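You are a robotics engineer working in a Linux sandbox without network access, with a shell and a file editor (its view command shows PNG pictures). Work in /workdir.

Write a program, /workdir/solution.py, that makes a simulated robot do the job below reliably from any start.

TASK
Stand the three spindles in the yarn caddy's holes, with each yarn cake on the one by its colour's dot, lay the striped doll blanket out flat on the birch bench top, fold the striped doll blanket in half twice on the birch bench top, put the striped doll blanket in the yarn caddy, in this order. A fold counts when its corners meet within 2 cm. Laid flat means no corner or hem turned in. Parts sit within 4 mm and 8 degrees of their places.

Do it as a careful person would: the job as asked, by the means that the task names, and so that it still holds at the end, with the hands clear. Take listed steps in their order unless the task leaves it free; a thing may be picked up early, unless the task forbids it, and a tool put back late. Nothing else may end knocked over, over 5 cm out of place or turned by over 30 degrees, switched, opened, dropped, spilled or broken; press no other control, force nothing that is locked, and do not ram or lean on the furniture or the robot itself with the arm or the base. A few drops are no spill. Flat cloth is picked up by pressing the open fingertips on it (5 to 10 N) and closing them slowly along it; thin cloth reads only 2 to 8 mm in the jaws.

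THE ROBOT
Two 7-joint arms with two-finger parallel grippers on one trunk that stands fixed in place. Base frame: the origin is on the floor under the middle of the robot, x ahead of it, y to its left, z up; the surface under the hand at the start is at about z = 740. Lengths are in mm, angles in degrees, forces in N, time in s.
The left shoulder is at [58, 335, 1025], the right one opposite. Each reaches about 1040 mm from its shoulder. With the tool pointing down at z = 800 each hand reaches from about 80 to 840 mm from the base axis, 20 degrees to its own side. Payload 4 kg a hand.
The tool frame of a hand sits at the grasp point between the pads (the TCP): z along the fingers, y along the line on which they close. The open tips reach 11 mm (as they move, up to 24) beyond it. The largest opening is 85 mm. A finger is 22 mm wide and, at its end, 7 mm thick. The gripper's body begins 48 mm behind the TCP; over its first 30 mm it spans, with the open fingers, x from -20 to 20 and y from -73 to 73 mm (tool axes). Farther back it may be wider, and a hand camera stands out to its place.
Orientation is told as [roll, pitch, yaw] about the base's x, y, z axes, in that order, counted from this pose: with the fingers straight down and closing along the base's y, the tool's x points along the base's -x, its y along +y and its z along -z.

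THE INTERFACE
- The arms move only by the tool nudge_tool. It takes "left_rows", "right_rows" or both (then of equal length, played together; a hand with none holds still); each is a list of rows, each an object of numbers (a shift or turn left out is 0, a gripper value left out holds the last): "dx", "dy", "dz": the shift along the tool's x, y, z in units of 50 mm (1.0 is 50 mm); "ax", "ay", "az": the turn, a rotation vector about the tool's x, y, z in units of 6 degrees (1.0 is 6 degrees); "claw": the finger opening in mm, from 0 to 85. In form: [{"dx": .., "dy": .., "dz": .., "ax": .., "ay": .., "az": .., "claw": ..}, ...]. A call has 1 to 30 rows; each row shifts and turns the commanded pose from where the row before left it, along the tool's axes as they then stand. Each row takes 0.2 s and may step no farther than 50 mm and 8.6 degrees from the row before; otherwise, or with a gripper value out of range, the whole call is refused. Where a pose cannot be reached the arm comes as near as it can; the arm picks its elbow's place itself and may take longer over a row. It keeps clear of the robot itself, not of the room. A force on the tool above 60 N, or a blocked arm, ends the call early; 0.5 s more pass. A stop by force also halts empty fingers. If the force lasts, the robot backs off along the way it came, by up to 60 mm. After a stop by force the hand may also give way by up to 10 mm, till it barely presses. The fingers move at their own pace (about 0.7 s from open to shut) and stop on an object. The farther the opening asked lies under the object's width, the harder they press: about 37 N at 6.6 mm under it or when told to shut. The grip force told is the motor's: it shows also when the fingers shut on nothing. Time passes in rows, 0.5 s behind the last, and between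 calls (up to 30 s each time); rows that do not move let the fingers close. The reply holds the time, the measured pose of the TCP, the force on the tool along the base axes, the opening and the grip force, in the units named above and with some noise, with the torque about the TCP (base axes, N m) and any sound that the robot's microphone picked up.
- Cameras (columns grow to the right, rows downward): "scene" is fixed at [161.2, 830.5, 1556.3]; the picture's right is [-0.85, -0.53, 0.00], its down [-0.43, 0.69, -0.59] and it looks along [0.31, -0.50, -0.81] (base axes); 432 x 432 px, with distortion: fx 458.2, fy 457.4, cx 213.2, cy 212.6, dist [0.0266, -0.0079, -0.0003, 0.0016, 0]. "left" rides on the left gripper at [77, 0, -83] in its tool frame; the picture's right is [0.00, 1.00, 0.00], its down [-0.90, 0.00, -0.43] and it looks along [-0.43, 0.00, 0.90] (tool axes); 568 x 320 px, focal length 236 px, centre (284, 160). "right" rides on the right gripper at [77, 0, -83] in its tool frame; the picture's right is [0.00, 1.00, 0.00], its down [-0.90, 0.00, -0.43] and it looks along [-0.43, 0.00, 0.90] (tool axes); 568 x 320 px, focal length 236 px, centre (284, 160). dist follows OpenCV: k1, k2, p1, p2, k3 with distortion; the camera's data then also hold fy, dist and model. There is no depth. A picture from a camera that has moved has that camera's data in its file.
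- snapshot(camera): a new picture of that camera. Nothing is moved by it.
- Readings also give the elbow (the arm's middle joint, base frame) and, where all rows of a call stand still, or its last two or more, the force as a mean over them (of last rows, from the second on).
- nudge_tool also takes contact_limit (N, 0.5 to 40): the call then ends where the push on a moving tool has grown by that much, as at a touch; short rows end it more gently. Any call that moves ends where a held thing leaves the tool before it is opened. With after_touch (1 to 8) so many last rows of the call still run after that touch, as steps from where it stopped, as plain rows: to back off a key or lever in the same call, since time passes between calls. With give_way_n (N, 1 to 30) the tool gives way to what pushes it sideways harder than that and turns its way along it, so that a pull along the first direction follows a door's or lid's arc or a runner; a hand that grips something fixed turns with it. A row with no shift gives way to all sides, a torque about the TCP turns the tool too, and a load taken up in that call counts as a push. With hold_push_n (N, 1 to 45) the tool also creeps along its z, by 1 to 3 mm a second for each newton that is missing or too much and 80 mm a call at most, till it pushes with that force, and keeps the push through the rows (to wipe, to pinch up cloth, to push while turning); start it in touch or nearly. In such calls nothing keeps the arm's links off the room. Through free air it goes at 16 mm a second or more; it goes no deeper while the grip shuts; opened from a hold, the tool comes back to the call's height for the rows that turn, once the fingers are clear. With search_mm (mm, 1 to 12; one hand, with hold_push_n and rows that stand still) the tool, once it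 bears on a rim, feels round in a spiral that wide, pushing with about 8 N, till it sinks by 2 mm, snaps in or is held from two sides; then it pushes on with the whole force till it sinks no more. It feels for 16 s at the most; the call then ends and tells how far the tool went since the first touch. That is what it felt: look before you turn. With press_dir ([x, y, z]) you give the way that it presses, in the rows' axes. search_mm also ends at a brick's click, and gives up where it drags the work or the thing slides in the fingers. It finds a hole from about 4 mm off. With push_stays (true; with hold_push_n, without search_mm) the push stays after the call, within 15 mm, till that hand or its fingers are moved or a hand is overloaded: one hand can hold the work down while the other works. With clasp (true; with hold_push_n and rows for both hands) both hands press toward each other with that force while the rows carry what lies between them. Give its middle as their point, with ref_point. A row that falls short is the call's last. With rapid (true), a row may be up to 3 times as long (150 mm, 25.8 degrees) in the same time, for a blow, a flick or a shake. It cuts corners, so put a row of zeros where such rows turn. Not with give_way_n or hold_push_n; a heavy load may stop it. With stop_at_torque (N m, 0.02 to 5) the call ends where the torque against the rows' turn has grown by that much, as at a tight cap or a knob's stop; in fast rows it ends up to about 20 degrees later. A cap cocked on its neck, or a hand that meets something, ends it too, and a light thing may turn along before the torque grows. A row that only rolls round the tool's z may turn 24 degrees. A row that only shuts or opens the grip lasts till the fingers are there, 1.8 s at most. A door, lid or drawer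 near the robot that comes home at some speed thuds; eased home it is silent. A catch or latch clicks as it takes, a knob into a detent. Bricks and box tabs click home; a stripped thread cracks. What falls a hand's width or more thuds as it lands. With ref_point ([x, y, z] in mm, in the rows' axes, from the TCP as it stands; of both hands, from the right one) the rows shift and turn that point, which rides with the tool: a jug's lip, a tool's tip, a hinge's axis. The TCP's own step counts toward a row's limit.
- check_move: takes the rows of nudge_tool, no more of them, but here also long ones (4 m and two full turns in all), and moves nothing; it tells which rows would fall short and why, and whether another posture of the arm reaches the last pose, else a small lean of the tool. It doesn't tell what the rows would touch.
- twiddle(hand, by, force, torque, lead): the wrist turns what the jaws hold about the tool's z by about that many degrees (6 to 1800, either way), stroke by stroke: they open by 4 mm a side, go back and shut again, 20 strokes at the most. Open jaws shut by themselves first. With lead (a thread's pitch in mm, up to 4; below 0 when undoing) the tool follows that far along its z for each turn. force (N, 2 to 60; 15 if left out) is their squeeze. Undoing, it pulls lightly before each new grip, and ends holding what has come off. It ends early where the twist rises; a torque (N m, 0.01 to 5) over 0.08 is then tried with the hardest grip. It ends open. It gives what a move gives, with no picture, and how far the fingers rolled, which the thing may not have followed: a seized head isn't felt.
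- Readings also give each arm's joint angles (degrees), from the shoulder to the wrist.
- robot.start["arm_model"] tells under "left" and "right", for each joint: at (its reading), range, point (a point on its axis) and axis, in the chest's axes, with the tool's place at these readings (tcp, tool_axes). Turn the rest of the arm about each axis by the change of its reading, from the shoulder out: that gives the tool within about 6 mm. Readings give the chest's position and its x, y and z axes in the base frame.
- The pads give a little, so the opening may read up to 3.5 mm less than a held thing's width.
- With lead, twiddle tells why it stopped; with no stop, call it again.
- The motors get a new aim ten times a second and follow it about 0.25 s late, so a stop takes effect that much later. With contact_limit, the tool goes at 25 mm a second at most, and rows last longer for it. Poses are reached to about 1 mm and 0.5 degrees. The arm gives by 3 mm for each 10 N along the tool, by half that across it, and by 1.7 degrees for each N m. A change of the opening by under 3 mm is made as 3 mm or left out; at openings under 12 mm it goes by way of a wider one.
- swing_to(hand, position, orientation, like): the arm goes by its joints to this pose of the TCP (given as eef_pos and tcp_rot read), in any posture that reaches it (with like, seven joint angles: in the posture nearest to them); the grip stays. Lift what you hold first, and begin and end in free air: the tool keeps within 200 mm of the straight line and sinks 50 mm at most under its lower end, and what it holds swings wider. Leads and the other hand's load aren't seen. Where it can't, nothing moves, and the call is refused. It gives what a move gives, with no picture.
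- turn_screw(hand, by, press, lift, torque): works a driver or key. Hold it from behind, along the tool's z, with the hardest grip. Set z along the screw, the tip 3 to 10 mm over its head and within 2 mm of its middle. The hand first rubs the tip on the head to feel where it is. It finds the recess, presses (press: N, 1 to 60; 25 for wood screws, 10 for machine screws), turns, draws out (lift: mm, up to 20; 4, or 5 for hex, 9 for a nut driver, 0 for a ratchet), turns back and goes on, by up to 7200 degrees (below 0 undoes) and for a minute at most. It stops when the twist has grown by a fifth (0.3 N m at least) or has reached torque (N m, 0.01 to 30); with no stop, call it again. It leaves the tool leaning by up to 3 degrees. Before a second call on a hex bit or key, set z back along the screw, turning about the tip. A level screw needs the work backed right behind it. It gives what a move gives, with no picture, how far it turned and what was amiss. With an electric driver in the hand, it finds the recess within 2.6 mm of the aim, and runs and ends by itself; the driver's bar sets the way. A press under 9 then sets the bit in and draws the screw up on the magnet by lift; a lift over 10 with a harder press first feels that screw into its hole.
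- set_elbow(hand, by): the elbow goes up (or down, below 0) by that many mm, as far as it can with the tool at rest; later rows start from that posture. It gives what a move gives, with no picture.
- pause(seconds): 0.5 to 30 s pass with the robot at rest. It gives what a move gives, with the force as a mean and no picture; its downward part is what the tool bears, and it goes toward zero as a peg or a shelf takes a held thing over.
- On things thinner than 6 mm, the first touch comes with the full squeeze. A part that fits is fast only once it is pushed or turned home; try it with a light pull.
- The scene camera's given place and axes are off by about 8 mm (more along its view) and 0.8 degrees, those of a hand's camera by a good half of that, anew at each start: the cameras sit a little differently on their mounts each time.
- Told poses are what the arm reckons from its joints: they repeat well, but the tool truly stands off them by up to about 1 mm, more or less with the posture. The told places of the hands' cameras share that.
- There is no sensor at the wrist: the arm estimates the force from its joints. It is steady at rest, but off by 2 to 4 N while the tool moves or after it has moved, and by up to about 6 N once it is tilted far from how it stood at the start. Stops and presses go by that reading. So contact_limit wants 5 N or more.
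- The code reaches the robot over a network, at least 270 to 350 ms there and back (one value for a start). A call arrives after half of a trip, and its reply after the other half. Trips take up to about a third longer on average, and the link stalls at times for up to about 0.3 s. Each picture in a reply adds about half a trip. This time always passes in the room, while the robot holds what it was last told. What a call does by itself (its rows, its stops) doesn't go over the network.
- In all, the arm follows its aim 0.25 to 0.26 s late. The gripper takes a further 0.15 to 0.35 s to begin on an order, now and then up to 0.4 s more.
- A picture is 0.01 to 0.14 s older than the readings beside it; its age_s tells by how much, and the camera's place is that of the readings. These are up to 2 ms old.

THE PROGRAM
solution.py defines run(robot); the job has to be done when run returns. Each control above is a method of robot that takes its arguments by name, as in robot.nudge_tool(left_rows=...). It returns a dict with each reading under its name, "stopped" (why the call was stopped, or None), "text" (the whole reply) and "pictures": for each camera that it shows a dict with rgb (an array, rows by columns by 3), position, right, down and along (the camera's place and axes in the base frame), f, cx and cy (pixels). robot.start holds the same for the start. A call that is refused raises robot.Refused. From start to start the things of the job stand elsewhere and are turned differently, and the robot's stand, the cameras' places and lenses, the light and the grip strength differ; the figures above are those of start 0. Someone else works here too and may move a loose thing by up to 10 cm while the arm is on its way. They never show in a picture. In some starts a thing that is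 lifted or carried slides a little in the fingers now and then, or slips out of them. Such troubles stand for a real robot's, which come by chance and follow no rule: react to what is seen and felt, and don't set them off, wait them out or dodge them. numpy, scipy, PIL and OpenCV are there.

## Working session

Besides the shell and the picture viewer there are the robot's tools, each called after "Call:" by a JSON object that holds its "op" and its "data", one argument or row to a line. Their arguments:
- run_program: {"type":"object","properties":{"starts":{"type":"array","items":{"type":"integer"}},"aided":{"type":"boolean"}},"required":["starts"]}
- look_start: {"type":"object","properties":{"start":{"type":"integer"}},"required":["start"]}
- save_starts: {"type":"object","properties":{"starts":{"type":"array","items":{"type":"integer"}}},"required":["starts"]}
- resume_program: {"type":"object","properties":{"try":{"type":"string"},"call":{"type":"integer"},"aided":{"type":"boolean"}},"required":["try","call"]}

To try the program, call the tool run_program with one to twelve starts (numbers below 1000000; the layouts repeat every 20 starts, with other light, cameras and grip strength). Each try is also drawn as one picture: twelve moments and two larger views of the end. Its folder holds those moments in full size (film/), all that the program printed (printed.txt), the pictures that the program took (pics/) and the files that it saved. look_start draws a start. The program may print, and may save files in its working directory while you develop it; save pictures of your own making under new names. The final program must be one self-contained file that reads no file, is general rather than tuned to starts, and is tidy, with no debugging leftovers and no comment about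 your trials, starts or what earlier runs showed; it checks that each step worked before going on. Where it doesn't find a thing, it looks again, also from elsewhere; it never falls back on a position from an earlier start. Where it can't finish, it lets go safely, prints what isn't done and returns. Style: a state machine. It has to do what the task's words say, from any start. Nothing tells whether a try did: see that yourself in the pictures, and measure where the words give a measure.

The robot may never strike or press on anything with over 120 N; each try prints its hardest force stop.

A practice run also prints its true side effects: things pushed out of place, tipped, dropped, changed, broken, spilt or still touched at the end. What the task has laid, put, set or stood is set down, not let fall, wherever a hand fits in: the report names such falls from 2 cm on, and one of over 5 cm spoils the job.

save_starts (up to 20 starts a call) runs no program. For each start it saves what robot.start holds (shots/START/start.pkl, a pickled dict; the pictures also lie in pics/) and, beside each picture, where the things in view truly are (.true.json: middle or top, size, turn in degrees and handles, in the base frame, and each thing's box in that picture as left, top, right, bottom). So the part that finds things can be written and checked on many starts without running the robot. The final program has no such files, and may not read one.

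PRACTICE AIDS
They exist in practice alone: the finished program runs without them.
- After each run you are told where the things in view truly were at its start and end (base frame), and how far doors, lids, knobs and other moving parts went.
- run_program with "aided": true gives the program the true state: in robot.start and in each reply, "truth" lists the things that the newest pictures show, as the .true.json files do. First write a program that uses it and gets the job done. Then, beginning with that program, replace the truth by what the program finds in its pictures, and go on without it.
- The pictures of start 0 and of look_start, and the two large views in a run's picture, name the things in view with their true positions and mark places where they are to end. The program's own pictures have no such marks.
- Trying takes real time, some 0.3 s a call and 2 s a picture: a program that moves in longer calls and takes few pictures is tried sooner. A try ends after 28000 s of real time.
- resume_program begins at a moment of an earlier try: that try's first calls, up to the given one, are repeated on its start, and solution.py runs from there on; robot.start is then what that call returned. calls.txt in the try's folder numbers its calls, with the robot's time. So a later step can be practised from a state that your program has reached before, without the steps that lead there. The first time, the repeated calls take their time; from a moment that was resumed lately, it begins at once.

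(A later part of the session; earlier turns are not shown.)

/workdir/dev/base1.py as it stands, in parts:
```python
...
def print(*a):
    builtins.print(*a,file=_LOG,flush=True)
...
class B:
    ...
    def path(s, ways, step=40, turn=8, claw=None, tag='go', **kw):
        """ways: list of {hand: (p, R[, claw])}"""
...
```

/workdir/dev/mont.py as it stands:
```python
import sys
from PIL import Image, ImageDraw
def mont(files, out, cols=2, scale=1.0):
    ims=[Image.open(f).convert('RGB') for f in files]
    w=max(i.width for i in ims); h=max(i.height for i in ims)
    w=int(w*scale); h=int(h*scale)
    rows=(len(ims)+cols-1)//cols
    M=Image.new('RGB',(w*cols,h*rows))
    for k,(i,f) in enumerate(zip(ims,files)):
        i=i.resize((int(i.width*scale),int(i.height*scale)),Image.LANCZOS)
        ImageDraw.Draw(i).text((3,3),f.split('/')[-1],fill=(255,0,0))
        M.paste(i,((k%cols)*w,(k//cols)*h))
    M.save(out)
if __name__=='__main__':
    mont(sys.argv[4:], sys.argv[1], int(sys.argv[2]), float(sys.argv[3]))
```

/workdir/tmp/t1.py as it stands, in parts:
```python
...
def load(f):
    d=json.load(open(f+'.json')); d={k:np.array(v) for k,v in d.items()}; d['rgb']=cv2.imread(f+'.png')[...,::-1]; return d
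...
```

View /workdir/tmp/m.png

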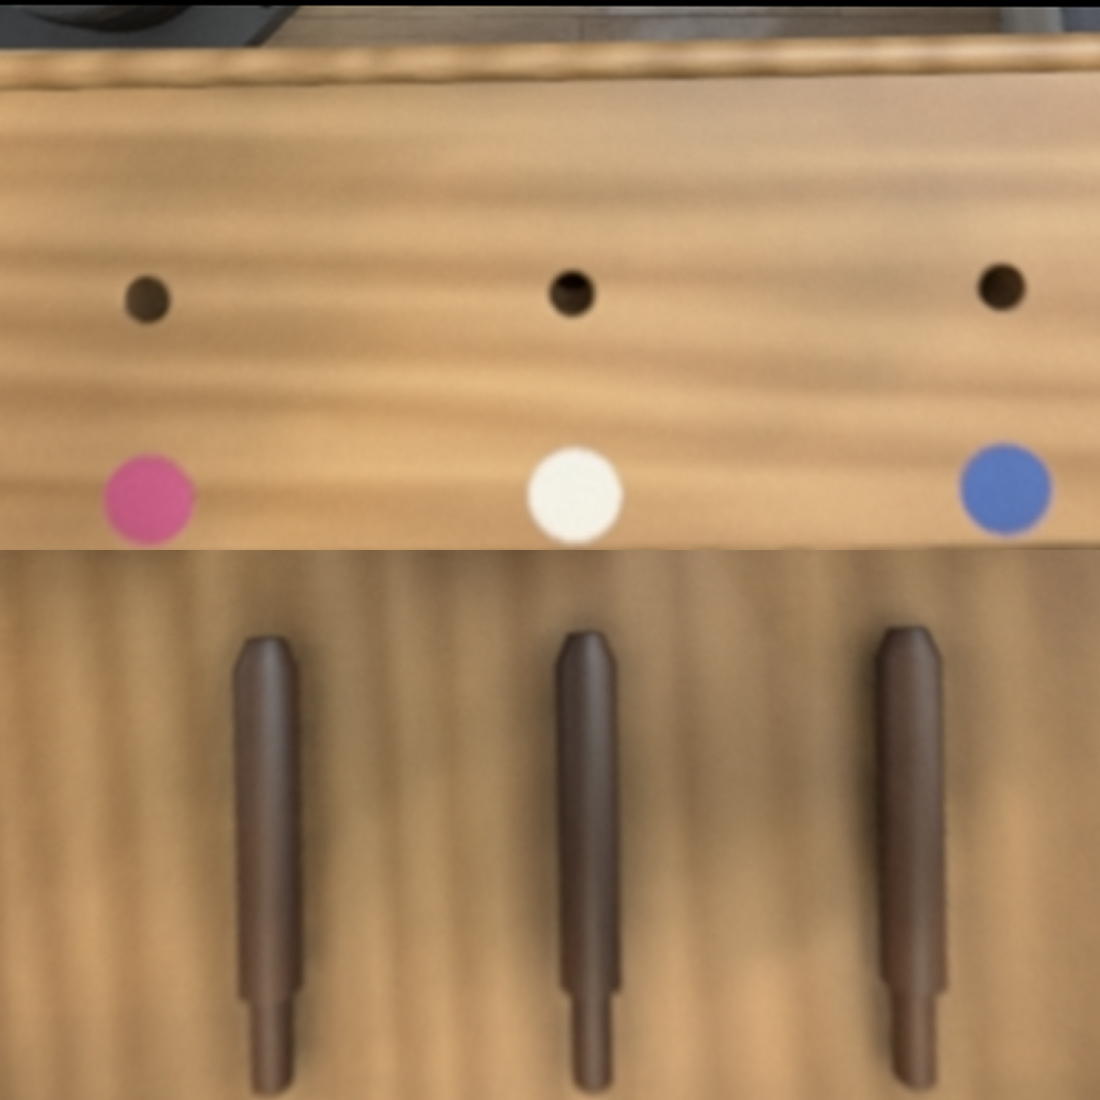

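```bash
cd /workdir; cat > tmp/t2.py <<'E'
import pickle,numpy as np
from scipy.spatial.transform import Rotation as Rot
np.set_printoptions(precision=2,suppress=True,linewidth=200)
R0=np.diag([-1.,1,-1])
for s in range(20):
    st=pickle.load(open(f'shots/{s}/start.pkl','rb'))
    o=[]
    for h in ('left','right'):
        R=Rot.from_euler('xyz',st[h+'_tcp_rot'],degrees=True).as_matrix()@R0; c=st['pictures'][h]
        o+=[R.T@(np.array(c['position'])-st[h+'_eef_pos']),R.T@c['along'],c['f'],c['rgb'].shape[:2],np.round(st[h+'_eef_pos'])]
    print(s,*o)
print(st['pictures']['left'].keys(), st['pictures']['scene'].keys()); print(st['arm_model']['left'])
E
python3 tmp/t2.py; python3 - <<'E'
import sys; sys.path.insert(0,'/workdir/dev')
from mont import mont
mont([f'/workdir/shots/{s}/pics/000_left.png' for s in range(20)],'/workdir/tmp/m.png',4,0.75)
E
```

```text
0 [ 76.2   0.3 -82.8] [-0.43  0.    0.9 ] 236.3 (320, 568) [422. 600. 997.] [ 75.7    0.18 -83.  ] [-0.43 -0.    0.9 ] 236.3 (320, 568) [ 376.    7. 1034.]
1 [ 77.14   0.43 -82.97] [-0.43  0.    0.9 ] 236.3 (320, 568) [ 428.  547. 1089.] [ 77.    0.7 -83.1] [-0.43  0.    0.9 ] 236.3 (320, 568) [ 454.   74. 1026.]
2 [ 77.5   0.7 -83.4] [-0.43 -0.    0.9 ] 236.3 (320, 568) [ 357.  527. 1005.] [ 77.3    0.85 -83.1 ] [-0.43 -0.    0.9 ] 236.3 (320, 568) [ 370.   68. 1057.]
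3 [ 76.76   0.64 -82.93] [-0.43 -0.    0.9 ] 236.3 (320, 568) [ 453.  489. 1094.] [ 76.3    0.53 -83.2 ] [-0.43 -0.    0.9 ] 236.3 (320, 568) [ 374.   38. 1073.]
4 [ 76.1   -0.27 -83.  ] [-0.43 -0.    0.9 ] 236.3 (320, 568) [ 464.  592. 1028.] [ 76.    -0.46 -83.  ] [-0.43 -0.    0.9 ] 236.3 (320, 568) [ 373.   47. 1014.]
5 [ 76.06  -0.17 -82.93] [-0.43  0.    0.9 ] 236.3 (320, 568) [ 436.  517. 1093.] [ 76.1   -0.35 -83.2 ] [-0.43  0.    0.9 ] 236.3 (320, 568) [376.   2. 985.]
6 [ 77.06  -0.66 -82.84] [-0.43  0.    0.9 ] 236.3 (320, 568) [ 427.  548. 1094.] [ 77.46  -1.42 -83.44] [-0.43  0.    0.9 ] 236.3 (320, 568) [376.  23. 989.]
7 [ 76.1   0.  -82.9] [-0.43  0.    0.9 ] 236.3 (320, 568) [ 446.  606. 1056.] [ 76.1    0.13 -83.1 ] [-0.43  0.    0.9 ] 236.3 (320, 568) [ 373.   47. 1048.]
8 [ 77.7    0.72 -82.4 ] [-0.43  0.    0.9 ] 236.3 (320, 568) [ 425.  509. 1069.] [ 76.1   0.7 -83. ] [-0.43  0.    0.9 ] 236.3 (320, 568) [ 376.   22. 1075.]
9 [ 74.     0.73 -78.6 ] [-0.43 -0.    0.9 ] 236.3 (320, 568) [ 350.  510. 1082.] [ 75.9   0.8 -83. ] [-0.43 -0.    0.9 ] 236.3 (320, 568) [ 376.   16. 1009.]
10 [ 76.1   -0.11 -83.1 ] [-0.43  0.    0.9 ] 236.3 (320, 568) [329. 494. 984.] [ 76.1  -0.5 -83.1] [-0.43  0.    0.9 ] 236.3 (320, 568) [ 455.   68. 1064.]
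11 [ 76.2  -0.4 -82.9] [-0.43  0.    0.9 ] 236.3 (320, 568) [ 358.  557. 1022.] [ 76.2   -0.98 -83.1 ] [-0.43  0.    0.9 ] 236.3 (320, 568) [ 377.    1. 1082.]
12 [ 76.7   -1.13 -82.8 ] [-0.43  0.    0.9 ] 236.3 (320, 568) [ 410.  515. 1094.] [ 76.8  -0.8 -83.2] [-0.43  0.    0.9 ] 236.3 (320, 568) [ 375.   26. 1049.]
13 [ 76.4   0.  -82.8] [-0.43 -0.    0.9 ] 236.3 (320, 568) [ 426.  461. 1085.] [ 76.5  -0.2 -82.9] [-0.43 -0.    0.9 ] 236.3 (320, 568) [ 375.   28. 1034.]
14 [ 76.7   0.9 -82.7] [-0.43  0.    0.9 ] 236.3 (320, 568) [ 454.  594. 1058.] [ 76.5   0.9 -83.2] [-0.43 -0.    0.9 ] 236.3 (320, 568) [ 374.   42. 1041.]
15 [ 77.4  -0.8 -82.7] [-0.43  0.    0.9 ] 236.3 (320, 568) [ 504.  558. 1000.] [ 77.6  -0.7 -82.9] [-0.43  0.    0.9 ] 236.3 (320, 568) [ 376.   16. 1000.]
16 [ 76.24   0.53 -82.57] [-0.43 -0.    0.9 ] 236.3 (320, 568) [ 349.  510. 1093.] [ 76.     0.55 -83.2 ] [-0.43 -0.    0.9 ] 236.3 (320, 568) [ 373.   48. 1050.]
17 [ 77.1   1.  -82.9] [-0.43  0.    0.9 ] 236.3 (320, 568) [ 390.  556. 1087.] [ 76.6    1.05 -83.2 ] [-0.43  0.    0.9 ] 236.3 (320, 568) [369.  75. 994.]
18 [ 76.54  -0.4  -82.67] [-0.43  0.    0.9 ] 236.3 (320, 568) [ 426.  651. 1024.] [ 76.2   -0.57 -83.1 ] [-0.43  0.    0.9 ] 236.3 (320, 568) [ 373.   45. 1053.]
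19 [ 77.5   0.7 -82.9] [-0.43  0.    0.9 ] 236.3 (320, 568) [ 343.  508. 1086.] [ 77.3   0.7 -83.2] [-0.43  0.    0.9 ] 236.3 (320, 568) [ 454.   75. 1032.]
dict_keys(['position', 'right', 'down', 'along', 'f', 'cx', 'cy', 'age_s', 'rgb']) dict_keys(['position', 'right', 'down', 'along', 'f', 'cx', 'cy', 'fy', 'dist', 'model', 'age_s', 'rgb'])
{'at': [-16.13, 2.82, 17.27, 96.38, -0.83, 80.88, -146.48], 'range': [[-175.0, 175.0], [-126.0, 126.0], [-175.0, 175.0], [2.0, 145.0], [-175.0, 175.0], [-117.0, 117.0], [-175.0, 175.0]], 'point': [[60.0, 330.0, -128.4], [58.5, 335.2, 0.0], [66.7, 344.2, 210.1], [80.1, 341.7, 420.2], [255.2, 450.0, 387.2], [342.6, 507.6, 370.5], [342.8, 507.6, 203.1]], 'axis': [[0.0, 0.0, -1.0], [-0.2778, 0.9607, 0.0], [0.0472, 0.0137, 0.9988], [-0.55, 0.835, 0.0146], [0.8234, 0.5451, -0.1576], [-0.552, 0.8339, 0.0003], [0.0007, 0.0007, -1.0]], 'slides': [False, False, False, False, False, False, False], 'tcp': [342.9, 507.7, 61.0], 'tool_axes': [[-1.0, 0.0003, -0.0007], [0.0003, 1.0, 0.0007], [0.0007, 0.0007, -1.0]]}
```

View /workdir/tmp/m.png

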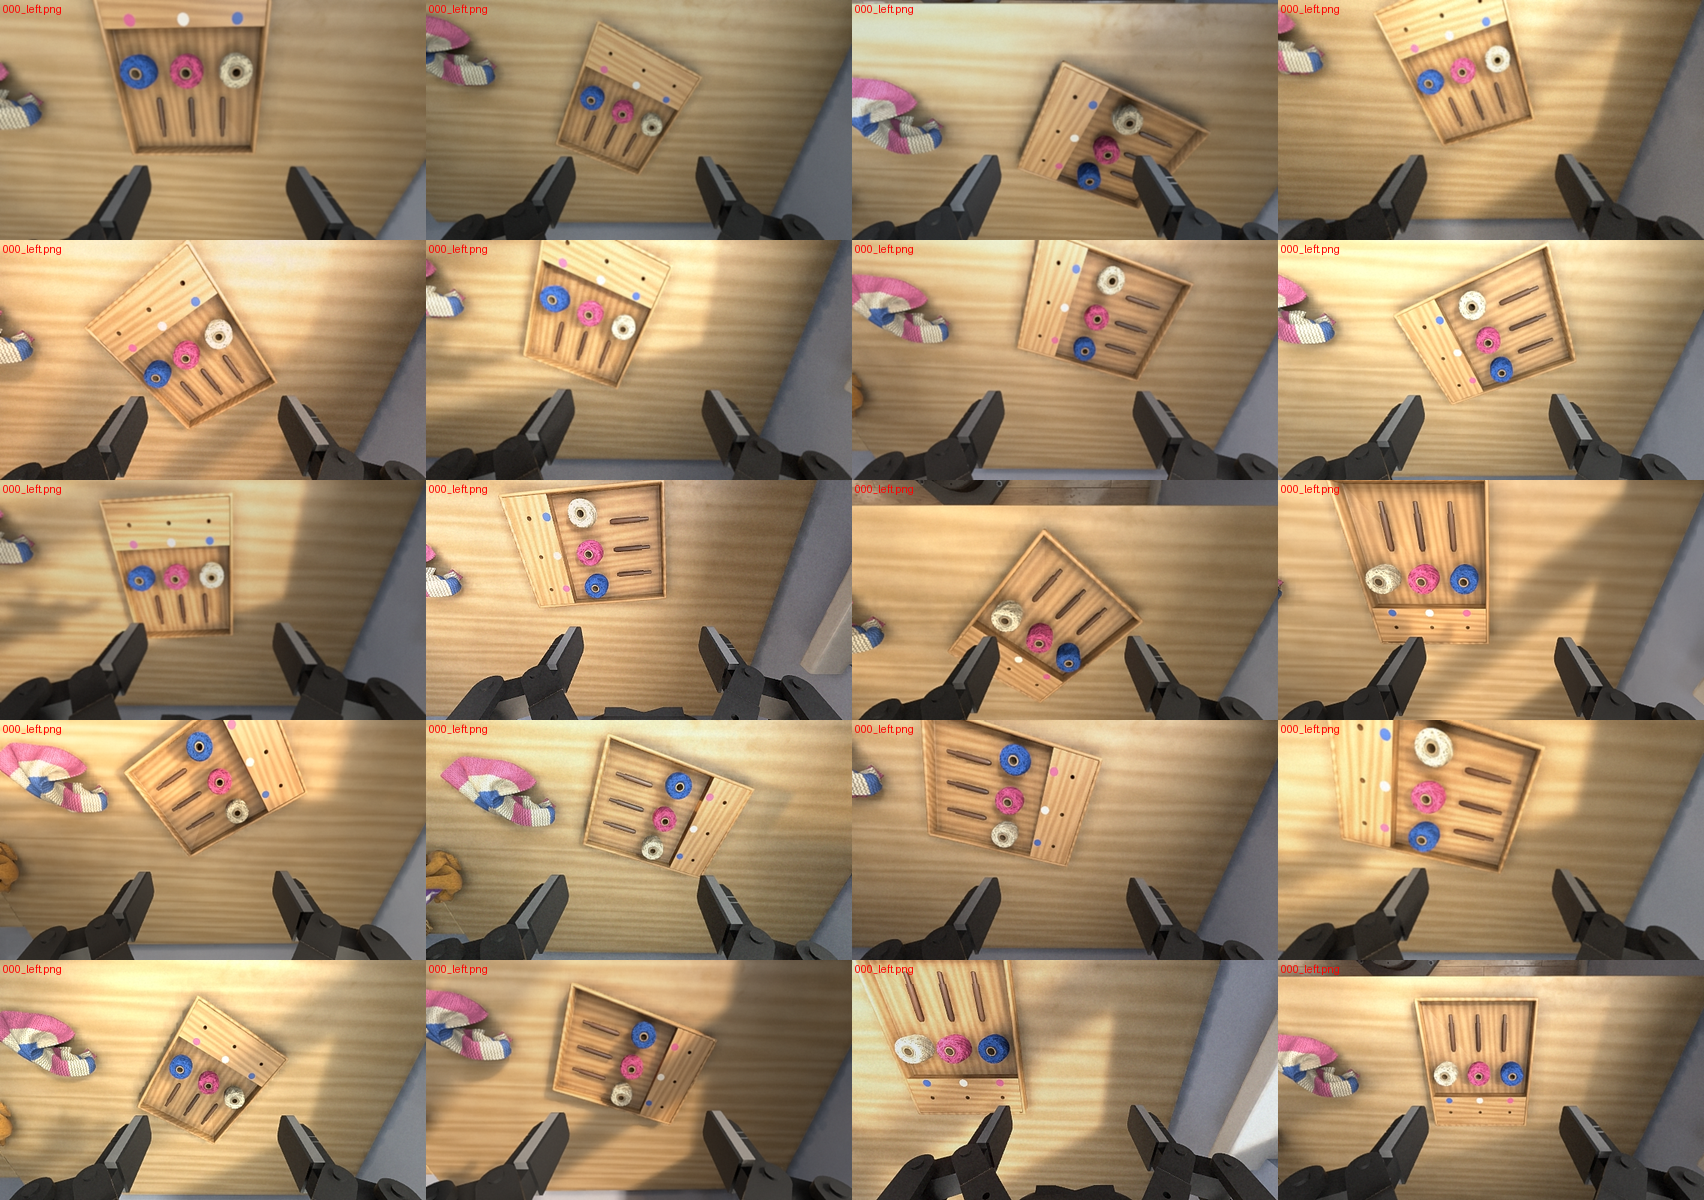

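```bash
mkdir -p /workdir/src; cd /workdir; cat > src/a_core.py <<'E'
"""Set up the yarn caddy, then spread, fold and stow the doll blanket.

Lengths are in mm and angles in degrees, in the robot's base frame.  A pose is
[x, y, z, heading, tilt, roll]: the heading is the side on which the hand's camera
sits, the tilt swings the fingers from straight down toward the heading, and the
roll swings them to the left of it.
"""
import itertools
import math

import cv2
import numpy as np
from scipy import ndimage
from scipy.optimize import least_squares
from scipy.spatial.transform import Rotation

HANDS = ('left', 'right')
BENCH = 740.0
UP = np.array([0.0, 0.0, 1.0])
FINGERS_DOWN = np.diag([1.0, -1.0, -1.0])
TOLD_ZERO = np.diag([-1.0, 1.0, -1.0])
WRIST_BEHIND_TCP = 310.0
CAMERA_PLACE = np.array([77.0, 0.0, -83.0])
CAMERA_AXES = np.array([[0.0, 1.0, 0.0], [-0.9026, 0.0, -0.4305], [-0.4305, 0.0, 0.9026]]).T


class Setback(Exception):
    """A step has not worked; the job looks again and goes on from what it finds."""


# ---------------------------------------------------------------- geometry

def norm(vector):
    return float(np.linalg.norm(vector))


def unit(vector):
    return np.asarray(vector, float) / norm(vector)


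def toward(angle):
    return np.array([math.cos(math.radians(angle)), math.sin(math.radians(angle))])


def bearing(vector):
    return math.degrees(math.atan2(vector[1], vector[0]))


def left_of(vector):
    return np.array([-vector[1], vector[0]])


def wrap(angle):
    return (angle + 180.0) % 360.0 - 180.0


def at(point, z):
    return np.array([point[0], point[1], z], float)


def pose(place, heading, tilt=0.0, roll=0.0):
    return np.array([*place, heading, tilt, roll], float)


def shifted(old, by):
    return old + np.r_[by, 0.0, 0.0, 0.0]


def at_height(old, z):
    return np.r_[old[:2], z, old[3:]]


def axes_of(tool):
    return Rotation.from_euler('ZXY', [tool[3], tool[5], -tool[4]], degrees=True).as_matrix() @ FINGERS_DOWN


def pose_from(place, axes):
    heading, roll, tilt = Rotation.from_matrix(axes @ FINGERS_DOWN).as_euler('ZXY', degrees=True)
    return pose(place, heading, -tilt, roll)


def holding(offset, place, heading, tilt=0.0, roll=0.0):
    """The pose that brings a point, given in the tool's frame, to a place."""
    turned = pose(place, heading, tilt, roll)
    return shifted(turned, -axes_of(turned) @ offset)


def tip_reach(opening):
    """How far the fingertips stand beyond the TCP."""
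    return float(np.interp(opening, [0, 20, 40, 50, 60, 70, 85], [24, 23.7, 22, 20.5, 18.5, 16, 11]))


def gap_to_segment(points, start, end):
    along = end - start
    share = np.clip((points - start) @ along / max(along @ along, 1e-9), 0, 1)
    return np.linalg.norm(points - start - share[..., None] * along, axis=-1)


# ---------------------------------------------------------------- the arms

class Chain:
    """Kinematics of one arm, from the model that the robot tells."""

    def __init__(self, model, chest):
        self.at = np.array(model['at'], float)
        self.low, self.high = np.array(model['range'], float).T
        self.point = np.array(model['point'], float) + chest
        self.axis = np.array([unit(axis) for axis in model['axis']])
        self.cross = [np.cross(np.eye(3), axis) for axis in self.axis]
        self.tcp = np.array(model['tcp'], float) + chest
        self.tool = np.array(model['tool_axes'], float).T
        self.base = self.point[0, :2]

    def forward(self, joints):
        turn, shift = np.eye(3), np.zeros(3)
        points, axes = [], []
        for point, axis, cross, angle in zip(self.point, self.axis, self.cross, np.radians(joints - self.at)):
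            points.append(turn @ point + shift)
            axes.append(turn @ axis)
            own = np.eye(3) + math.sin(angle) * cross + (1 - math.cos(angle)) * cross @ cross
            shift = shift + turn @ (point - own @ point)
            turn = turn @ own
        return turn @ self.tcp + shift, turn @ self.tool, np.array(points), np.array(axes)

    def wrist(self, tool):
        """Where the wrist stands, seen from above and from the arm's base."""
        return (tool[:3] - WRIST_BEHIND_TCP * axes_of(tool)[:, 2])[:2] - self.base

    def twist(self, tool):
        """The heading counted from straight outward; the last joint ends near half a turn."""
        return tool[3] - bearing(self.wrist(tool))

    def solve(self, tool):
        """Joint angles for a pose, with the elbow high and clear of the limits; None if there are none."""
        wanted = axes_of(tool)
        mirror = math.copysign(1, self.base[1])
        joints = np.array([-bearing(self.wrist(tool)), 25, 0, 95, 0, 60, -mirror * wrap(self.twist(tool))])
        joints = np.clip(joints, self.low + 10, self.high - 10)
        for count in range(40):
            place, now, points, axes = self.forward(joints)
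            error = np.r_[(tool[:3] - place) / 300, Rotation.from_matrix(wanted @ now.T).as_rotvec()]
            jacobian = np.vstack([np.cross(axes, place - points).T / 300, axes.T])
            inverse = jacobian.T @ np.linalg.inv(jacobian @ jacobian.T + 1e-3 * np.eye(6))
            step = inverse @ error
            if count < 32:
                wish = 0.6 * (np.maximum(self.low + 15 - joints, 0) - np.maximum(joints - self.high + 15, 0))
                wish[2] -= 0.5 * joints[2]
                step += (np.eye(7) - inverse @ jacobian) @ np.radians(wish)
            step *= min(1, 0.5 / (np.abs(step).max() + 1e-9))
            joints = np.clip(joints + np.degrees(step), self.low, self.high)
            if np.abs(step).max() < 5e-3 and np.abs(error).max() < 3e-3:
                break
        return joints if np.abs(error).max() < 5e-3 else None

    def ease(self, tool):
        """Degrees to spare at the tightest joint; below zero where the pose is out of reach."""
        joints = self.solve(tool)
        if joints is None:
            return -30.0
        spare = np.minimum(joints - self.low, self.high - joints)
        spare[3] = min(joints[3] - 15, self.high[3] - joints[3])
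        return float(min(spare.min(), 40 - abs(joints[2]) / 2))


class Body:
    """Moves the hands by absolute poses and keeps the newest reading."""

    def __init__(self, robot):
        self.robot = robot
        self.reading = robot.start
        chest = np.array(robot.start['chest position'], float)
        self.chain = {hand: Chain(robot.start['arm_model'][hand], chest) for hand in HANDS}
        self.aim = {hand: self.unwound(hand, self.measured(hand)) for hand in HANDS}

    def told(self, hand, name):
        return np.array(self.reading[f'{hand}_{name}'], float)

    def opening(self, hand):
        return float(self.told(hand, 'opening'))

    def measured(self, hand):
        axes = Rotation.from_euler('xyz', self.told(hand, 'tcp_rot'), degrees=True).as_matrix() @ TOLD_ZERO
        return pose_from(self.told(hand, 'eef_pos'), axes)

    def unwound(self, hand, tool):
        """The same pose, its heading counted so that the wrist need not pass its end."""
        twist = self.chain[hand].twist(tool)
        return tool + np.array([0, 0, 0, wrap(twist) - twist, 0, 0])

    def follow(self, hand):
        """Take the measured pose as the commanded one."""
        now = self.measured(hand)
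        now[3] = self.aim[hand][3] + wrap(now[3] - self.aim[hand][3])
        self.aim[hand] = now

    def move(self, ways, pace=40.0, **options):
        """Lead hands through lists of poses, each with an opening as its seventh number if that changes.

        Returns why the robot stopped early, or None.
        """
        rows = {hand: [] for hand in ways}
        for stops in zip(*ways.values()):
            legs = {}
            for hand, stop in zip(ways, stops):
                legs[hand] = np.array(stop[:6]) - self.aim[hand]
                legs[hand][3] = wrap(legs[hand][3])
            count = max(1, *(math.ceil(max(norm(leg[:3]) / pace, norm(leg[3:]) / 7.5)) for leg in legs.values()))
            for (hand, leg), stop in zip(legs.items(), stops):
                for _ in range(count):
                    rows[hand].append(row_between(self.aim[hand], self.aim[hand] + leg / count, *stop[6:]))
                    self.aim[hand] = self.aim[hand] + leg / count
        stopped = None
        for first in range(0, len(rows[hand]), 30):
            self.reading = self.robot.nudge_tool(**{f'{hand}_rows': rows[hand][first:first + 30] for hand in ways},
                                                 **options)
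            stopped = self.reading['stopped'] or ('out of reach' if 'out of reach' in self.reading['text'] else None)
            if stopped:
                for hand in ways:
                    self.follow(hand)
                break
        return stopped

    def go(self, hand, *stops, **options):
        """Move one hand through free air."""
        self.go_both({hand: stops}, **options)

    def go_both(self, ways, **options):
        stopped = self.move(ways, **options)
        if stopped:
            raise Setback(f'a move ended early: {stopped}')

    def grip(self, opening, *hands):
        self.reading = self.robot.nudge_tool(**{f'{hand}_rows': [{'claw': float(opening)}] for hand in hands})

    def route(self, hand, goal, height):
        """A way up to a height, round the arm's base and the wrist's end, and down to the goal."""
        chain, start = self.chain[hand], self.aim[hand]
        twists = chain.twist(start), wrap(chain.twist(goal))
        turn = twists[1] - twists[0]
        if abs(twists[1]) > 172 and abs(turn) > 180:
            turn = wrap(turn)
        ends = [np.array([norm(chain.wrist(tool)), bearing(chain.wrist(tool)), max(tool[2], height), *tool[4:6]])
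                for tool in (start, goal)]
        count = max(1, math.ceil(max(norm(goal[:2] - start[:2]) / 80, abs(turn) / 15, abs(goal[4] - start[4]) / 15)))
        way = [at_height(start, height)] if start[2] < height else []
        for share in np.linspace(0, 1, count + 1)[1:]:
            radius, side, z, tilt, roll = ends[0] + share * (ends[1] - ends[0])
            tool = pose([0, 0, z], side + twists[0] + share * turn, tilt, roll)
            tool[:2] = chain.base + radius * toward(side) + WRIST_BEHIND_TCP * axes_of(tool)[:2, 2]
            way.append(tool)
        return way + ([goal[:6]] if goal[2] < height else [])

    def travel(self, hand, goal, height=900.0, opening=None):
        way = self.route(hand, goal, height)
        self.go(hand, *(way if opening is None else [np.r_[stop, opening] for stop in way]))

    def swing(self, hand, goal):
        """Go by the joints, into the posture with the elbow high."""
        joints = self.chain[hand].solve(goal)
        if joints is None:
            raise Setback('a pose is out of reach')
        turn = Rotation.from_matrix(axes_of(goal) @ TOLD_ZERO).as_euler('xyz', degrees=True)
        self.reading = self.robot.swing_to(hand=hand, position=goal[:3].tolist(), orientation=turn.tolist(),
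                                           like=joints.tolist())
        self.aim[hand] = self.unwound(hand, goal)


def row_between(start, end, opening=None):
    axes = axes_of(start)
    shift = axes.T @ (end[:3] - start[:3]) / 50
    turn = Rotation.from_matrix(axes.T @ axes_of(end)).as_rotvec(degrees=True) / 6
    row = dict(zip(('dx', 'dy', 'dz', 'ax', 'ay', 'az'), np.r_[shift, turn].tolist()))
    return row if opening is None else dict(row, claw=float(opening))


E
cat > src/z_dev.py <<'E'


# ======== development only
import time as _time, pickle as _pickle, builtins as _b
np.set_printoptions(precision=1, suppress=True, linewidth=220)
_LOG = open('log.txt', 'w')
def log(*a):
    _b.print(*a, file=_LOG, flush=True)
class _Proxy:
    def __init__(s, r):
        s._r = r; s.Refused = r.Refused; s.start = dict(r.start); s.n = 0; s.t0 = _time.time(); s.last = r.start; s.truth = r.start.get('truth'); s.shots = []
        if 'left_eef_pos' not in s.start: s.start.update(r.pause(seconds=0.5)); s.last = s.start
        s.start.setdefault('arm_model', _ARM); s.start.setdefault('chest position', [0, 0, 1024.7])
    def __getattr__(s, name):
        def call(**kw):
            t = _time.time()
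            try: out = getattr(s._r, name)(**kw)
            except s._r.Refused as e:
                log('   !! refused', name, str(e)[:200]); raise
            s.n += 1
            if 'truth' in out: s.truth = out['truth']
            if 'left_eef_pos' in out:
                s.last = out
                hs = [h for h in HANDS if h + '_rows' in kw or kw.get('hand') == h] or ['left']
                for h in hs:
                    ax = Rotation.from_euler('xyz', out[h + '_tcp_rot'], degrees=True).as_matrix() @ TOLD_ZERO
                    log('   #%d %s %s' % (s.n, name[:5], h[0]), pose_from(out[h + '_eef_pos'], ax), 'F', np.array(out[h + '_force']), 'o', out[h + '_opening'], round(out[h + '_finger_force']),
                        'q', np.round(out[h + '_joint angles']).astype(int), 't%.0f/%.0f' % (out['t'], _time.time() - s.t0), (out['stopped'] or '')[:150], 'SHORT' if 'out of reach' in out['text'] else '',
                        *[l[:200] for l in out['text'].split('\n') if 'sound' in l.lower() or 'heard' in l.lower()])
            elif name == 'snapshot':
                log('   #%d snap %s' % (s.n, kw['camera']))
                c = kw['camera']
                s.shots.append(dict(n=s.n, camera=c, truth=out.get('truth'), **{k: s.last.get(c + '_' + k) for k in ('eef_pos', 'tcp_rot', 'opening')}))
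                _pickle.dump(s.shots, open('shots.pkl', 'wb'))
            return out
        return call
_run = run
def run(robot):
    global PX
    PX = _Proxy(robot)
    try: _run(PX)
    except Exception:
        import traceback; log(traceback.format_exc()); _b.print(traceback.format_exc()[-600:])
def truth(name):
    return [t for t in (PX.truth or []) if t['name'] == name and 'centre' in t]
E
python3 - <<'E'
import pickle
st=pickle.load(open('/workdir/shots/17/start.pkl','rb'))
open('/workdir/src/z_dev.py','a').write('_ARM = '+repr(st['arm_model'])+'\n')
E
cat > tmp/t3.py <<'E'
import pickle,time
exec(open('src/a_core.py').read())
np.set_printoptions(precision=1,suppress=True,linewidth=200)
st=pickle.load(open('shots/17/start.pkl','rb'))
class R: start=st
b=Body(R)
for h in HANDS:
    print(h,b.aim[h],b.chain[h].twist(b.aim[h]),b.chain[h].solve(b.aim[h]),st[h+'_joint angles'])
c=b.chain['left']
t=time.time()
for z in (780,900,1000,1100):
    print(z,[round(c.ease(pose([60+r,330,z],0))) for r in range(200,760,40)])
for tw in (150,165,172,178,-178,-172):
    p=pose([560,330,780],tw); print(tw,c.ease(p),c.solve(p))
for r in (230,300,400,500,600,680):
    print(r,[round(c.ease(pose([60+r,330,825],h,80))) for h in range(0,181,15)])
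print(time.time()-t)
E
python3 tmp/t3.py
```

```text
left [ 390.   555.8 1087.2  180.     0.     0. ] 145.61031712561362 [ -34.6   12.     0.    85.2   -0.    82.8 -145.4] [-17.8, 12.1, 21.4, 85.7, -4.4, 82.9, -140.7]
right [368.6  74.7 994.5 180.    0.    0.1] 127.28112199192651 [ 52.1  29.5  -0.7  76.5   0.4  74.  127.1] [53.6, 29.5, 1.9, 76.6, -0.9, 74.0, 128.3]
780 [-30, 1, 8, 15, 23, 30, 38, 40, 40, 40, 40, 40, 29, 6]
900 [5, 11, 17, 23, 30, 37, 40, 40, 40, 40, 40, 36, 19, -30]
1000 [19, 24, 29, 35, 40, 40, 40, 40, 40, 37, 31, 21, -30, -30]
1100 [31, 32, 33, 34, 33, 32, 30, 27, 24, 19, 11, -30, -30, -30]
150 25.294558483568693 [  -0.1   44.2    0.2   94.7   -0.2   41.1 -149.7]
165 12.099520078566002 [   1.2   44.1    2.2   94.8   -2.3   41.1 -162.9]
172 8.40956041144122 [   3.5   44.1    5.9   94.9   -6.3   41.3 -166.6]
178 5.258910399972166 [   5.6   44.2    9.1   95.    -9.6   41.5 -169.7]
-178 5.112895258114037 [ -5.9  44.8  -9.3  94.5   9.9  41.5 169.9]
-172 8.20373269143775 [ -3.9  44.5  -6.   94.6   6.4  41.3 166.8]
230 [-30, -30, -30, 2, 0, 0, 3, 6, 7, 7, 6, 5, 3]
300 [-30, -30, -30, 4, -30, 1, 6, 9, 10, 10, 5, 0, -30]
400 [-30, -30, -30, -30, -30, 6, 12, 15, 6, -30, -30, -30, -30]
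500 [-30, 4, -30, -30, 5, 16, 19, 7, -30, -30, -30, -30, -30]
600 [16, 19, 28, 5, 19, 27, 13, -30, -30, -30, -30, -30, -30]
680 [29, 33, 38, 16, 31, 25, -30, -30, -30, -30, -30, -30, -30]
0.8720531463623047
```

```bash
cd /workdir; cat > dev/g1.py <<'E'
def looking(target, distance, heading, tilt):
    return holding(CAMERA_PLACE + distance * (CAMERA_AXES @ unit([0, -0.1, 1])), target, heading, tilt)
def run(robot):
    b = Body(robot); ch = b.chain['left']
    def snap(h='left'):
        r = robot.snapshot(camera=h); c = r['pictures'][h]; m = b.measured(h); A = axes_of(m)
        log('  cam-tool', np.round(A.T @ (c['position'] - m[:3]), 2).tolist(), 'base', np.round(c['position'] - m[:3] - A @ CAMERA_PLACE, 2).tolist(), 'rot', np.round(Rotation.from_matrix((A @ CAMERA_AXES).T @ np.array([c['right'], c['down'], c['along']]).T).as_rotvec(degrees=True), 2).tolist())
    def best(target, dist, heading, tilts=(25, 15, 35, 5, -5)):
        c = [looking(target, dist, heading, t) for t in tilts]
        for p in c:
            if ch.ease(p) > 10 and p[2] > 830: return p
    b.travel('right', pose([330, -200, 1080], 60), 1000)
    b.travel('left', looking([450, 500, 770], 430, 170, 10), 1000); snap()
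    cad = truth('yarn caddy')[0]; C = np.array(cad['centre'][:2]); v = toward(cad['yaw'] + 90)
    T = at(C + 100 * v, 770); az = bearing(T[:2] - ch.base)
    for tw, d in ((140, 190), (70, 240), (0, 190), (-70, 240), (-140, 190)):
        p = best(T, d, az + tw)
        if p is None: log('no view', tw); continue
        b.travel('left', p, 860); snap()
    for T, d in ((at(C - 88 * v, 752), 190), (at(C - 20 * v, 760), 300), (at(C + 5 * v, 786), 170)):
        p = best(T, d, bearing(v))
        if p is None: log('no view'); continue
        b.travel('left', p, 860); snap()
    b.travel('left', pose([400, 550, 1050], 120), 1000)
    Bc = np.array(truth('striped doll blanket')[0]['centre'][:2]) if truth('striped doll blanket') else np.array([450, 70.])
    b.travel('right', looking(at(Bc, 750), 380, bearing(Bc - b.chain['right'].base), 25), 1000); snap('right')
    b.travel('right', looking(at(Bc + [50, -200], 750), 450, 0, 25), 1000); snap('right')
E
cat src/a_core.py dev/g1.py src/z_dev.py > solution.py
```

```text
(no output)
```

Call:
{"op": "run_program", "data": {
  "starts": [0,3,9,4,14,18],
  "aided": true
}}

```text
start 0: the program ran to its end; ended at 55 s after 25 calls; force stops 0; side effects: none; picture: runs/019_start0/film.png
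truly, at the start (base frame, mm): caddy spindle middle [491.0, 494.0, 752.0], turned 91.0 degrees; yarn cake middle [397.0, 552.0, 766.0], turned -89.0 degrees; caddy spindle middle [490.0, 554.0, 752.0], turned 91.0 degrees; yarn cake middle [395.0, 632.0, 766.0], turned -89.0 degrees; caddy spindle middle [489.0, 614.0, 752.0], turned 91.0 degrees; yarn cake middle [398.0, 472.0, 766.0], turned -89.0 degrees; striped doll blanket middle [447.0, 171.0, 765.0], its own corners [[462.0, 152.0, 743.0], [462.0, 260.0, 743.0], [402.0, 236.0, 758.0], [377.0, 44.0, 743.0]], 26% lying open; birch bench top top [635.0, 455.0, 740.0], turned -90.0 degrees; yarn caddy top [446.0, 553.0, 746.0], turned 91.0 degrees; yarn caddy middle [402.0, 552.0, 756.0], turned 91.0 degrees; orange jumper middle [663.0, -137.0, 769.0], its own corners (two of the hem, then the upper outer ends) [[769.0, -144.0, 744.0], [565.0, -207.0, 743.0], [609.0, -148.0, 743.0], [660.0, -86.0, 743.0]], the middle of its top edge [694.0, -191.0, 741.0], 17% lying open
truly, at the end (base frame, mm): caddy spindle middle [491.0, 494.0, 752.0], turned 91.0 degrees; yarn cake middle [397.0, 552.0, 766.0], turned -89.0 degrees; caddy spindle middle [490.0, 554.0, 752.0], turned 91.0 degrees; yarn cake middle [395.0, 632.0, 766.0], turned -89.0 degrees; caddy spindle middle [489.0, 614.0, 752.0], turned 91.0 degrees; yarn cake middle [398.0, 472.0, 766.0], turned -89.0 degrees; striped doll blanket middle [447.0, 171.0, 765.0], its own corners [[462.0, 152.0, 743.0], [462.0, 260.0, 743.0], [402.0, 236.0, 758.0], [377.0, 44.0, 743.0]], 26% lying open; birch bench top top [635.0, 455.0, 740.0], turned -90.0 degrees; yarn caddy top [446.0, 553.0, 746.0], turned 91.0 degrees; yarn caddy middle [402.0, 552.0, 756.0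], turned 91.0 degrees; orange jumper middle [663.0, -137.0, 769.0], its own corners (two of the hem, then the upper outer ends) [[769.0, -144.0, 744.0], [565.0, -207.0, 743.0], [609.0, -148.0, 743.0], [660.0, -86.0, 743.0]], the middle of its top edge [694.0, -191.0, 741.0], 17% lying open

start 3: the program ran to its end; ended at 43 s after 19 calls; force stops 0; side effects: none; picture: runs/019_start3/film.png
truly, at the start (base frame, mm): caddy spindle middle [554.0, 400.0, 752.0], turned 108.0 degrees; yarn cake middle [446.0, 428.0, 766.0], turned -72.0 degrees; caddy spindle middle [535.0, 457.0, 752.0], turned 108.0 degrees; yarn cake middle [422.0, 505.0, 766.0], turned -72.0 degrees; caddy spindle middle [517.0, 514.0, 752.0], turned 108.0 degrees; yarn cake middle [471.0, 352.0, 766.0], turned -72.0 degrees; striped doll blanket middle [397.0, 20.0, 765.0], its own corners [[412.0, 1.0, 743.0], [412.0, 110.0, 743.0], [352.0, 86.0, 758.0], [327.0, -106.0, 743.0]], 26% lying open; birch bench top top [585.0, 305.0, 740.0], turned -90.0 degrees; yarn caddy top [493.0, 444.0, 746.0], turned 108.0 degrees; yarn caddy middle [451.0, 430.0, 756.0], turned 108.0 degrees
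truly, at the end (base frame, mm): caddy spindle middle [554.0, 400.0, 752.0], turned 108.0 degrees; yarn cake middle [446.0, 428.0, 766.0], turned -72.0 degrees; caddy spindle middle [535.0, 457.0, 752.0], turned 108.0 degrees; yarn cake middle [422.0, 505.0, 766.0], turned -72.0 degrees; caddy spindle middle [517.0, 514.0, 752.0], turned 108.0 degrees; yarn cake middle [471.0, 352.0, 766.0], turned -72.0 degrees; striped doll blanket middle [397.0, 20.0, 765.0], its own corners [[412.0, 1.0, 743.0], [412.0, 110.0, 743.0], [352.0, 86.0, 758.0], [327.0, -106.0, 743.0]], 26% lying open; birch bench top top [585.0, 305.0, 740.0], turned -90.0 degrees; yarn caddy top [493.0, 444.0, 746.0], turned 108.0 degrees; yarn caddy middle [451.0, 430.0, 756.0], turned 108.0 degrees; orange jumper middle [613.0, -287.0, 769.0], its own corners (two of the hem, then the upper outer ends) [[719.0, -294.0, 744.0], [515.0, -358.0, 743.0], [559.0, -298.0, 743.0], [610.0, -236.0, 743.0]], the middle of its top edge [644.0, -342.0, 741.0], 17% lying open

start 9: the program ran to its end; ended at 49 s after 25 calls; force stops 0; side effects: none; picture: runs/019_start9/film.png
truly, at the start (base frame, mm): caddy spindle middle [399.0, 497.0, 752.0], turned -175.0 degrees; yarn cake middle [346.0, 399.0, 766.0], turned 5.0 degrees; caddy spindle middle [339.0, 492.0, 752.0], turned -175.0 degrees; yarn cake middle [267.0, 392.0, 766.0], turned 5.0 degrees; caddy spindle middle [279.0, 487.0, 752.0], turned -175.0 degrees; yarn cake middle [426.0, 406.0, 766.0], turned 5.0 degrees; striped doll blanket middle [397.0, -30.0, 765.0], its own corners [[412.0, -49.0, 743.0], [412.0, 60.0, 743.0], [352.0, 36.0, 758.0], [327.0, -156.0, 743.0]], 26% lying open; birch bench top top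 [585.0, 255.0, 740.0], turned -90.0 degrees; yarn caddy top [342.0, 448.0, 746.0], turned -175.0 degrees; yarn caddy middle [346.0, 404.0, 756.0], turned -175.0 degrees
truly, at the end (base frame, mm): caddy spindle middle [399.0, 497.0, 752.0], turned -175.0 degrees; yarn cake middle [346.0, 399.0, 766.0], turned 5.0 degrees; caddy spindle middle [339.0, 492.0, 752.0], turned -175.0 degrees; yarn cake middle [267.0, 392.0, 766.0], turned 5.0 degrees; caddy spindle middle [279.0, 487.0, 752.0], turned -175.0 degrees; yarn cake middle [426.0, 406.0, 766.0], turned 5.0 degrees; striped doll blanket middle [397.0, -30.0, 765.0], its own corners [[412.0, -49.0, 743.0], [412.0, 60.0, 743.0], [352.0, 36.0, 758.0], [327.0, -156.0, 743.0]], 26% lying open; birch bench top top [585.0, 255.0, 740.0], turned -90.0 degrees; yarn caddy top [342.0, 448.0, 746.0], turned -175.0 degrees; yarn caddy middle [346.0, 404.0, 756.0], turned -175.0 degrees; orange jumper middle [613.0, -337.0, 769.0], its own corners (two of the hem, then the upper outer ends) [[719.0, -344.0, 744.0], [515.0, -408.0, 743.0], [559.0, -348.0, 743.0], [610.0, -286.0, 743.0]], the middle of its top edge [644.0, -392.0, 741.0], 17% lying open

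start 4: the program ran to its end; ended at 46 s after 19 calls; force stops 0; side effects: none; picture: runs/019_start4/film.png
truly, at the start (base frame, mm): caddy spindle middle [650.0, 542.0, 752.0], turned 125.0 degrees; yarn cake middle [539.0, 538.0, 766.0], turned -55.0 degrees; caddy spindle middle [616.0, 591.0, 752.0], turned 125.0 degrees; yarn cake middle [493.0, 604.0, 766.0], turned -55.0 degrees; caddy spindle middle [582.0, 641.0, 752.0], turned 125.0 degrees; yarn cake middle [584.0, 472.0, 766.0], turned -55.0 degrees; striped doll blanket middle [497.0, 121.0, 765.0], its own corners [[512.0, 102.0, 743.0], [512.0, 210.0, 743.0], [452.0, 186.0, 758.0], [427.0, -6.0, 743.0]], 26% lying open; birch bench top top [685.0, 405.0, 740.0], turned -90.0 degrees; yarn caddy top [579.0, 566.0, 746.0], turned 125.0 degrees; yarn caddy middle [543.0, 541.0, 756.0], turned 125.0 degrees
truly, at the end (base frame, mm): caddy spindle middle [650.0, 542.0, 752.0], turned 125.0 degrees; yarn cake middle [539.0, 538.0, 766.0], turned -55.0 degrees; caddy spindle middle [616.0, 591.0, 752.0], turned 125.0 degrees; yarn cake middle [493.0, 604.0, 766.0], turned -55.0 degrees; caddy spindle middle [582.0, 641.0, 752.0], turned 125.0 degrees; yarn cake middle [584.0, 472.0, 766.0], turned -55.0 degrees; striped doll blanket middle [497.0, 121.0, 765.0], its own corners [[512.0, 102.0, 743.0], [512.0, 210.0, 743.0], [452.0, 186.0, 758.0], [427.0, -6.0, 743.0]], 26% lying open; birch bench top top [685.0, 405.0, 740.0], turned -90.0 degrees; yarn caddy top [579.0, 566.0, 746.0], turned 125.0 degrees; yarn caddy middle [543.0, 541.0, 756.0], turned 125.0 degrees; orange jumper middle [713.0, -187.0, 769.0], its own corners (two of the hem, then the upper outer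 ends) [[819.0, -194.0, 744.0], [615.0, -257.0, 743.0], [659.0, -198.0, 743.0], [710.0, -136.0, 743.0]], the middle of its top edge [744.0, -241.0, 741.0], 17% lying open

start 14: the program ran to its end; ended at 51 s after 25 calls; force stops 0; side effects: none; picture: runs/019_start14/film.png
truly, at the start (base frame, mm): caddy spindle middle [377.0, 404.0, 752.0], turned -15.0 degrees; yarn cake middle [459.0, 479.0, 766.0], turned 165.0 degrees; caddy spindle middle [435.0, 389.0, 752.0], turned -15.0 degrees; yarn cake middle [536.0, 458.0, 766.0], turned 165.0 degrees; caddy spindle middle [493.0, 373.0, 752.0], turned -15.0 degrees; yarn cake middle [382.0, 500.0, 766.0], turned 165.0 degrees; striped doll blanket middle [397.0, 120.0, 765.0], its own corners [[412.0, 101.0, 743.0], [412.0, 210.0, 743.0], [352.0, 186.0, 758.0], [327.0, -6.0, 743.0]], 26% lying open; birch bench top top [585.0, 405.0, 740.0], turned -90.0 degrees; yarn caddy top [446.0, 432.0, 746.0], turned -15.0 degrees; yarn caddy middle [458.0, 474.0, 756.0], turned -15.0 degrees; orange jumper middle [613.0, -187.0, 769.0], its own corners (two of the hem, then the upper outer ends) [[719.0, -194.0, 744.0], [515.0, -258.0, 743.0], [559.0, -198.0, 743.0], [610.0, -136.0, 743.0]], the middle of its top edge [644.0, -242.0, 741.0], 17% lying open
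truly, at the end (base frame, mm): caddy spindle middle [377.0, 404.0, 752.0], turned -15.0 degrees; yarn cake middle [459.0, 479.0, 766.0], turned 165.0 degrees; caddy spindle middle [435.0, 389.0, 752.0], turned -15.0 degrees; yarn cake middle [536.0, 458.0, 766.0], turned 165.0 degrees; caddy spindle middle [493.0, 373.0, 752.0], turned -15.0 degrees; yarn cake middle [382.0, 500.0, 766.0], turned 165.0 degrees; striped doll blanket middle [397.0, 120.0, 765.0], its own corners [[412.0, 101.0, 743.0], [412.0, 210.0, 743.0], [352.0, 186.0, 758.0], [327.0, -6.0, 743.0]], 26% lying open; birch bench top top [585.0, 405.0, 740.0], turned -90.0 degrees; yarn caddy top [446.0, 432.0, 746.0], turned -15.0 degrees; yarn caddy middle [458.0, 474.0, 756.0], turned -15.0 degrees; orange jumper middle [613.0, -187.0, 769.0], its own corners (two of the hem, then the upper outer ends) [[719.0, -194.0, 744.0], [515.0, -258.0, 743.0], [559.0, -198.0, 743.0], [610.0, -136.0, 743.0]], the middle of its top edge [644.0, -242.0, 741.0], 17% lying open

start 18: the program ran to its end; ended at 50 s after 24 calls; force stops 0; side effects: none; picture: runs/019_start18/film.png
truly, at the start (base frame, mm): caddy spindle middle [351.0, 485.0, 752.0], turned -90.0 degrees; yarn cake middle [445.0, 425.0, 766.0], turned 90.0 degrees; caddy spindle middle [351.0, 425.0, 752.0], turned -90.0 degrees; yarn cake middle [445.0, 345.0, 766.0], turned 90.0 degrees; caddy spindle middle [351.0, 365.0, 752.0], turned -90.0 degrees; yarn cake middle [445.0, 505.0, 766.0], turned 90.0 degrees; striped doll blanket middle [447.0, 20.0, 765.0], its own corners [[462.0, 1.0, 743.0], [462.0, 110.0, 743.0], [402.0, 86.0, 758.0], [377.0, -106.0, 743.0]], 26% lying open; birch bench top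 top [635.0, 305.0, 740.0], turned -90.0 degrees; yarn caddy top [396.0, 425.0, 746.0], turned -90.0 degrees; yarn caddy middle [440.0, 425.0, 756.0], turned -90.0 degrees
truly, at the end (base frame, mm): caddy spindle middle [351.0, 485.0, 752.0], turned -90.0 degrees; yarn cake middle [445.0, 425.0, 766.0], turned 90.0 degrees; caddy spindle middle [351.0, 425.0, 752.0], turned -90.0 degrees; yarn cake middle [445.0, 345.0, 766.0], turned 90.0 degrees; caddy spindle middle [351.0, 365.0, 752.0], turned -90.0 degrees; yarn cake middle [445.0, 505.0, 766.0], turned 90.0 degrees; striped doll blanket middle [447.0, 20.0, 765.0], its own corners [[462.0, 1.0, 743.0], [462.0, 110.0, 743.0], [402.0, 86.0, 758.0], [377.0, -106.0, 743.0]], 26% lying open; birch bench top top [635.0, 305.0, 740.0], turned -90.0 degrees; yarn caddy top [396.0, 425.0, 746.0], turned -90.0 degrees; yarn caddy middle [440.0, 425.0, 756.0], turned -90.0 degrees; orange jumper middle [663.0, -287.0, 769.0], its own corners (two of the hem, then the upper outer ends) [[769.0, -294.0, 744.0], [565.0, -358.0, 743.0], [609.0, -298.0, 743.0], [660.0, -236.0, 743.0]], the middle of its top edge [694.0, -342.0, 741.0], 17% lying open
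```

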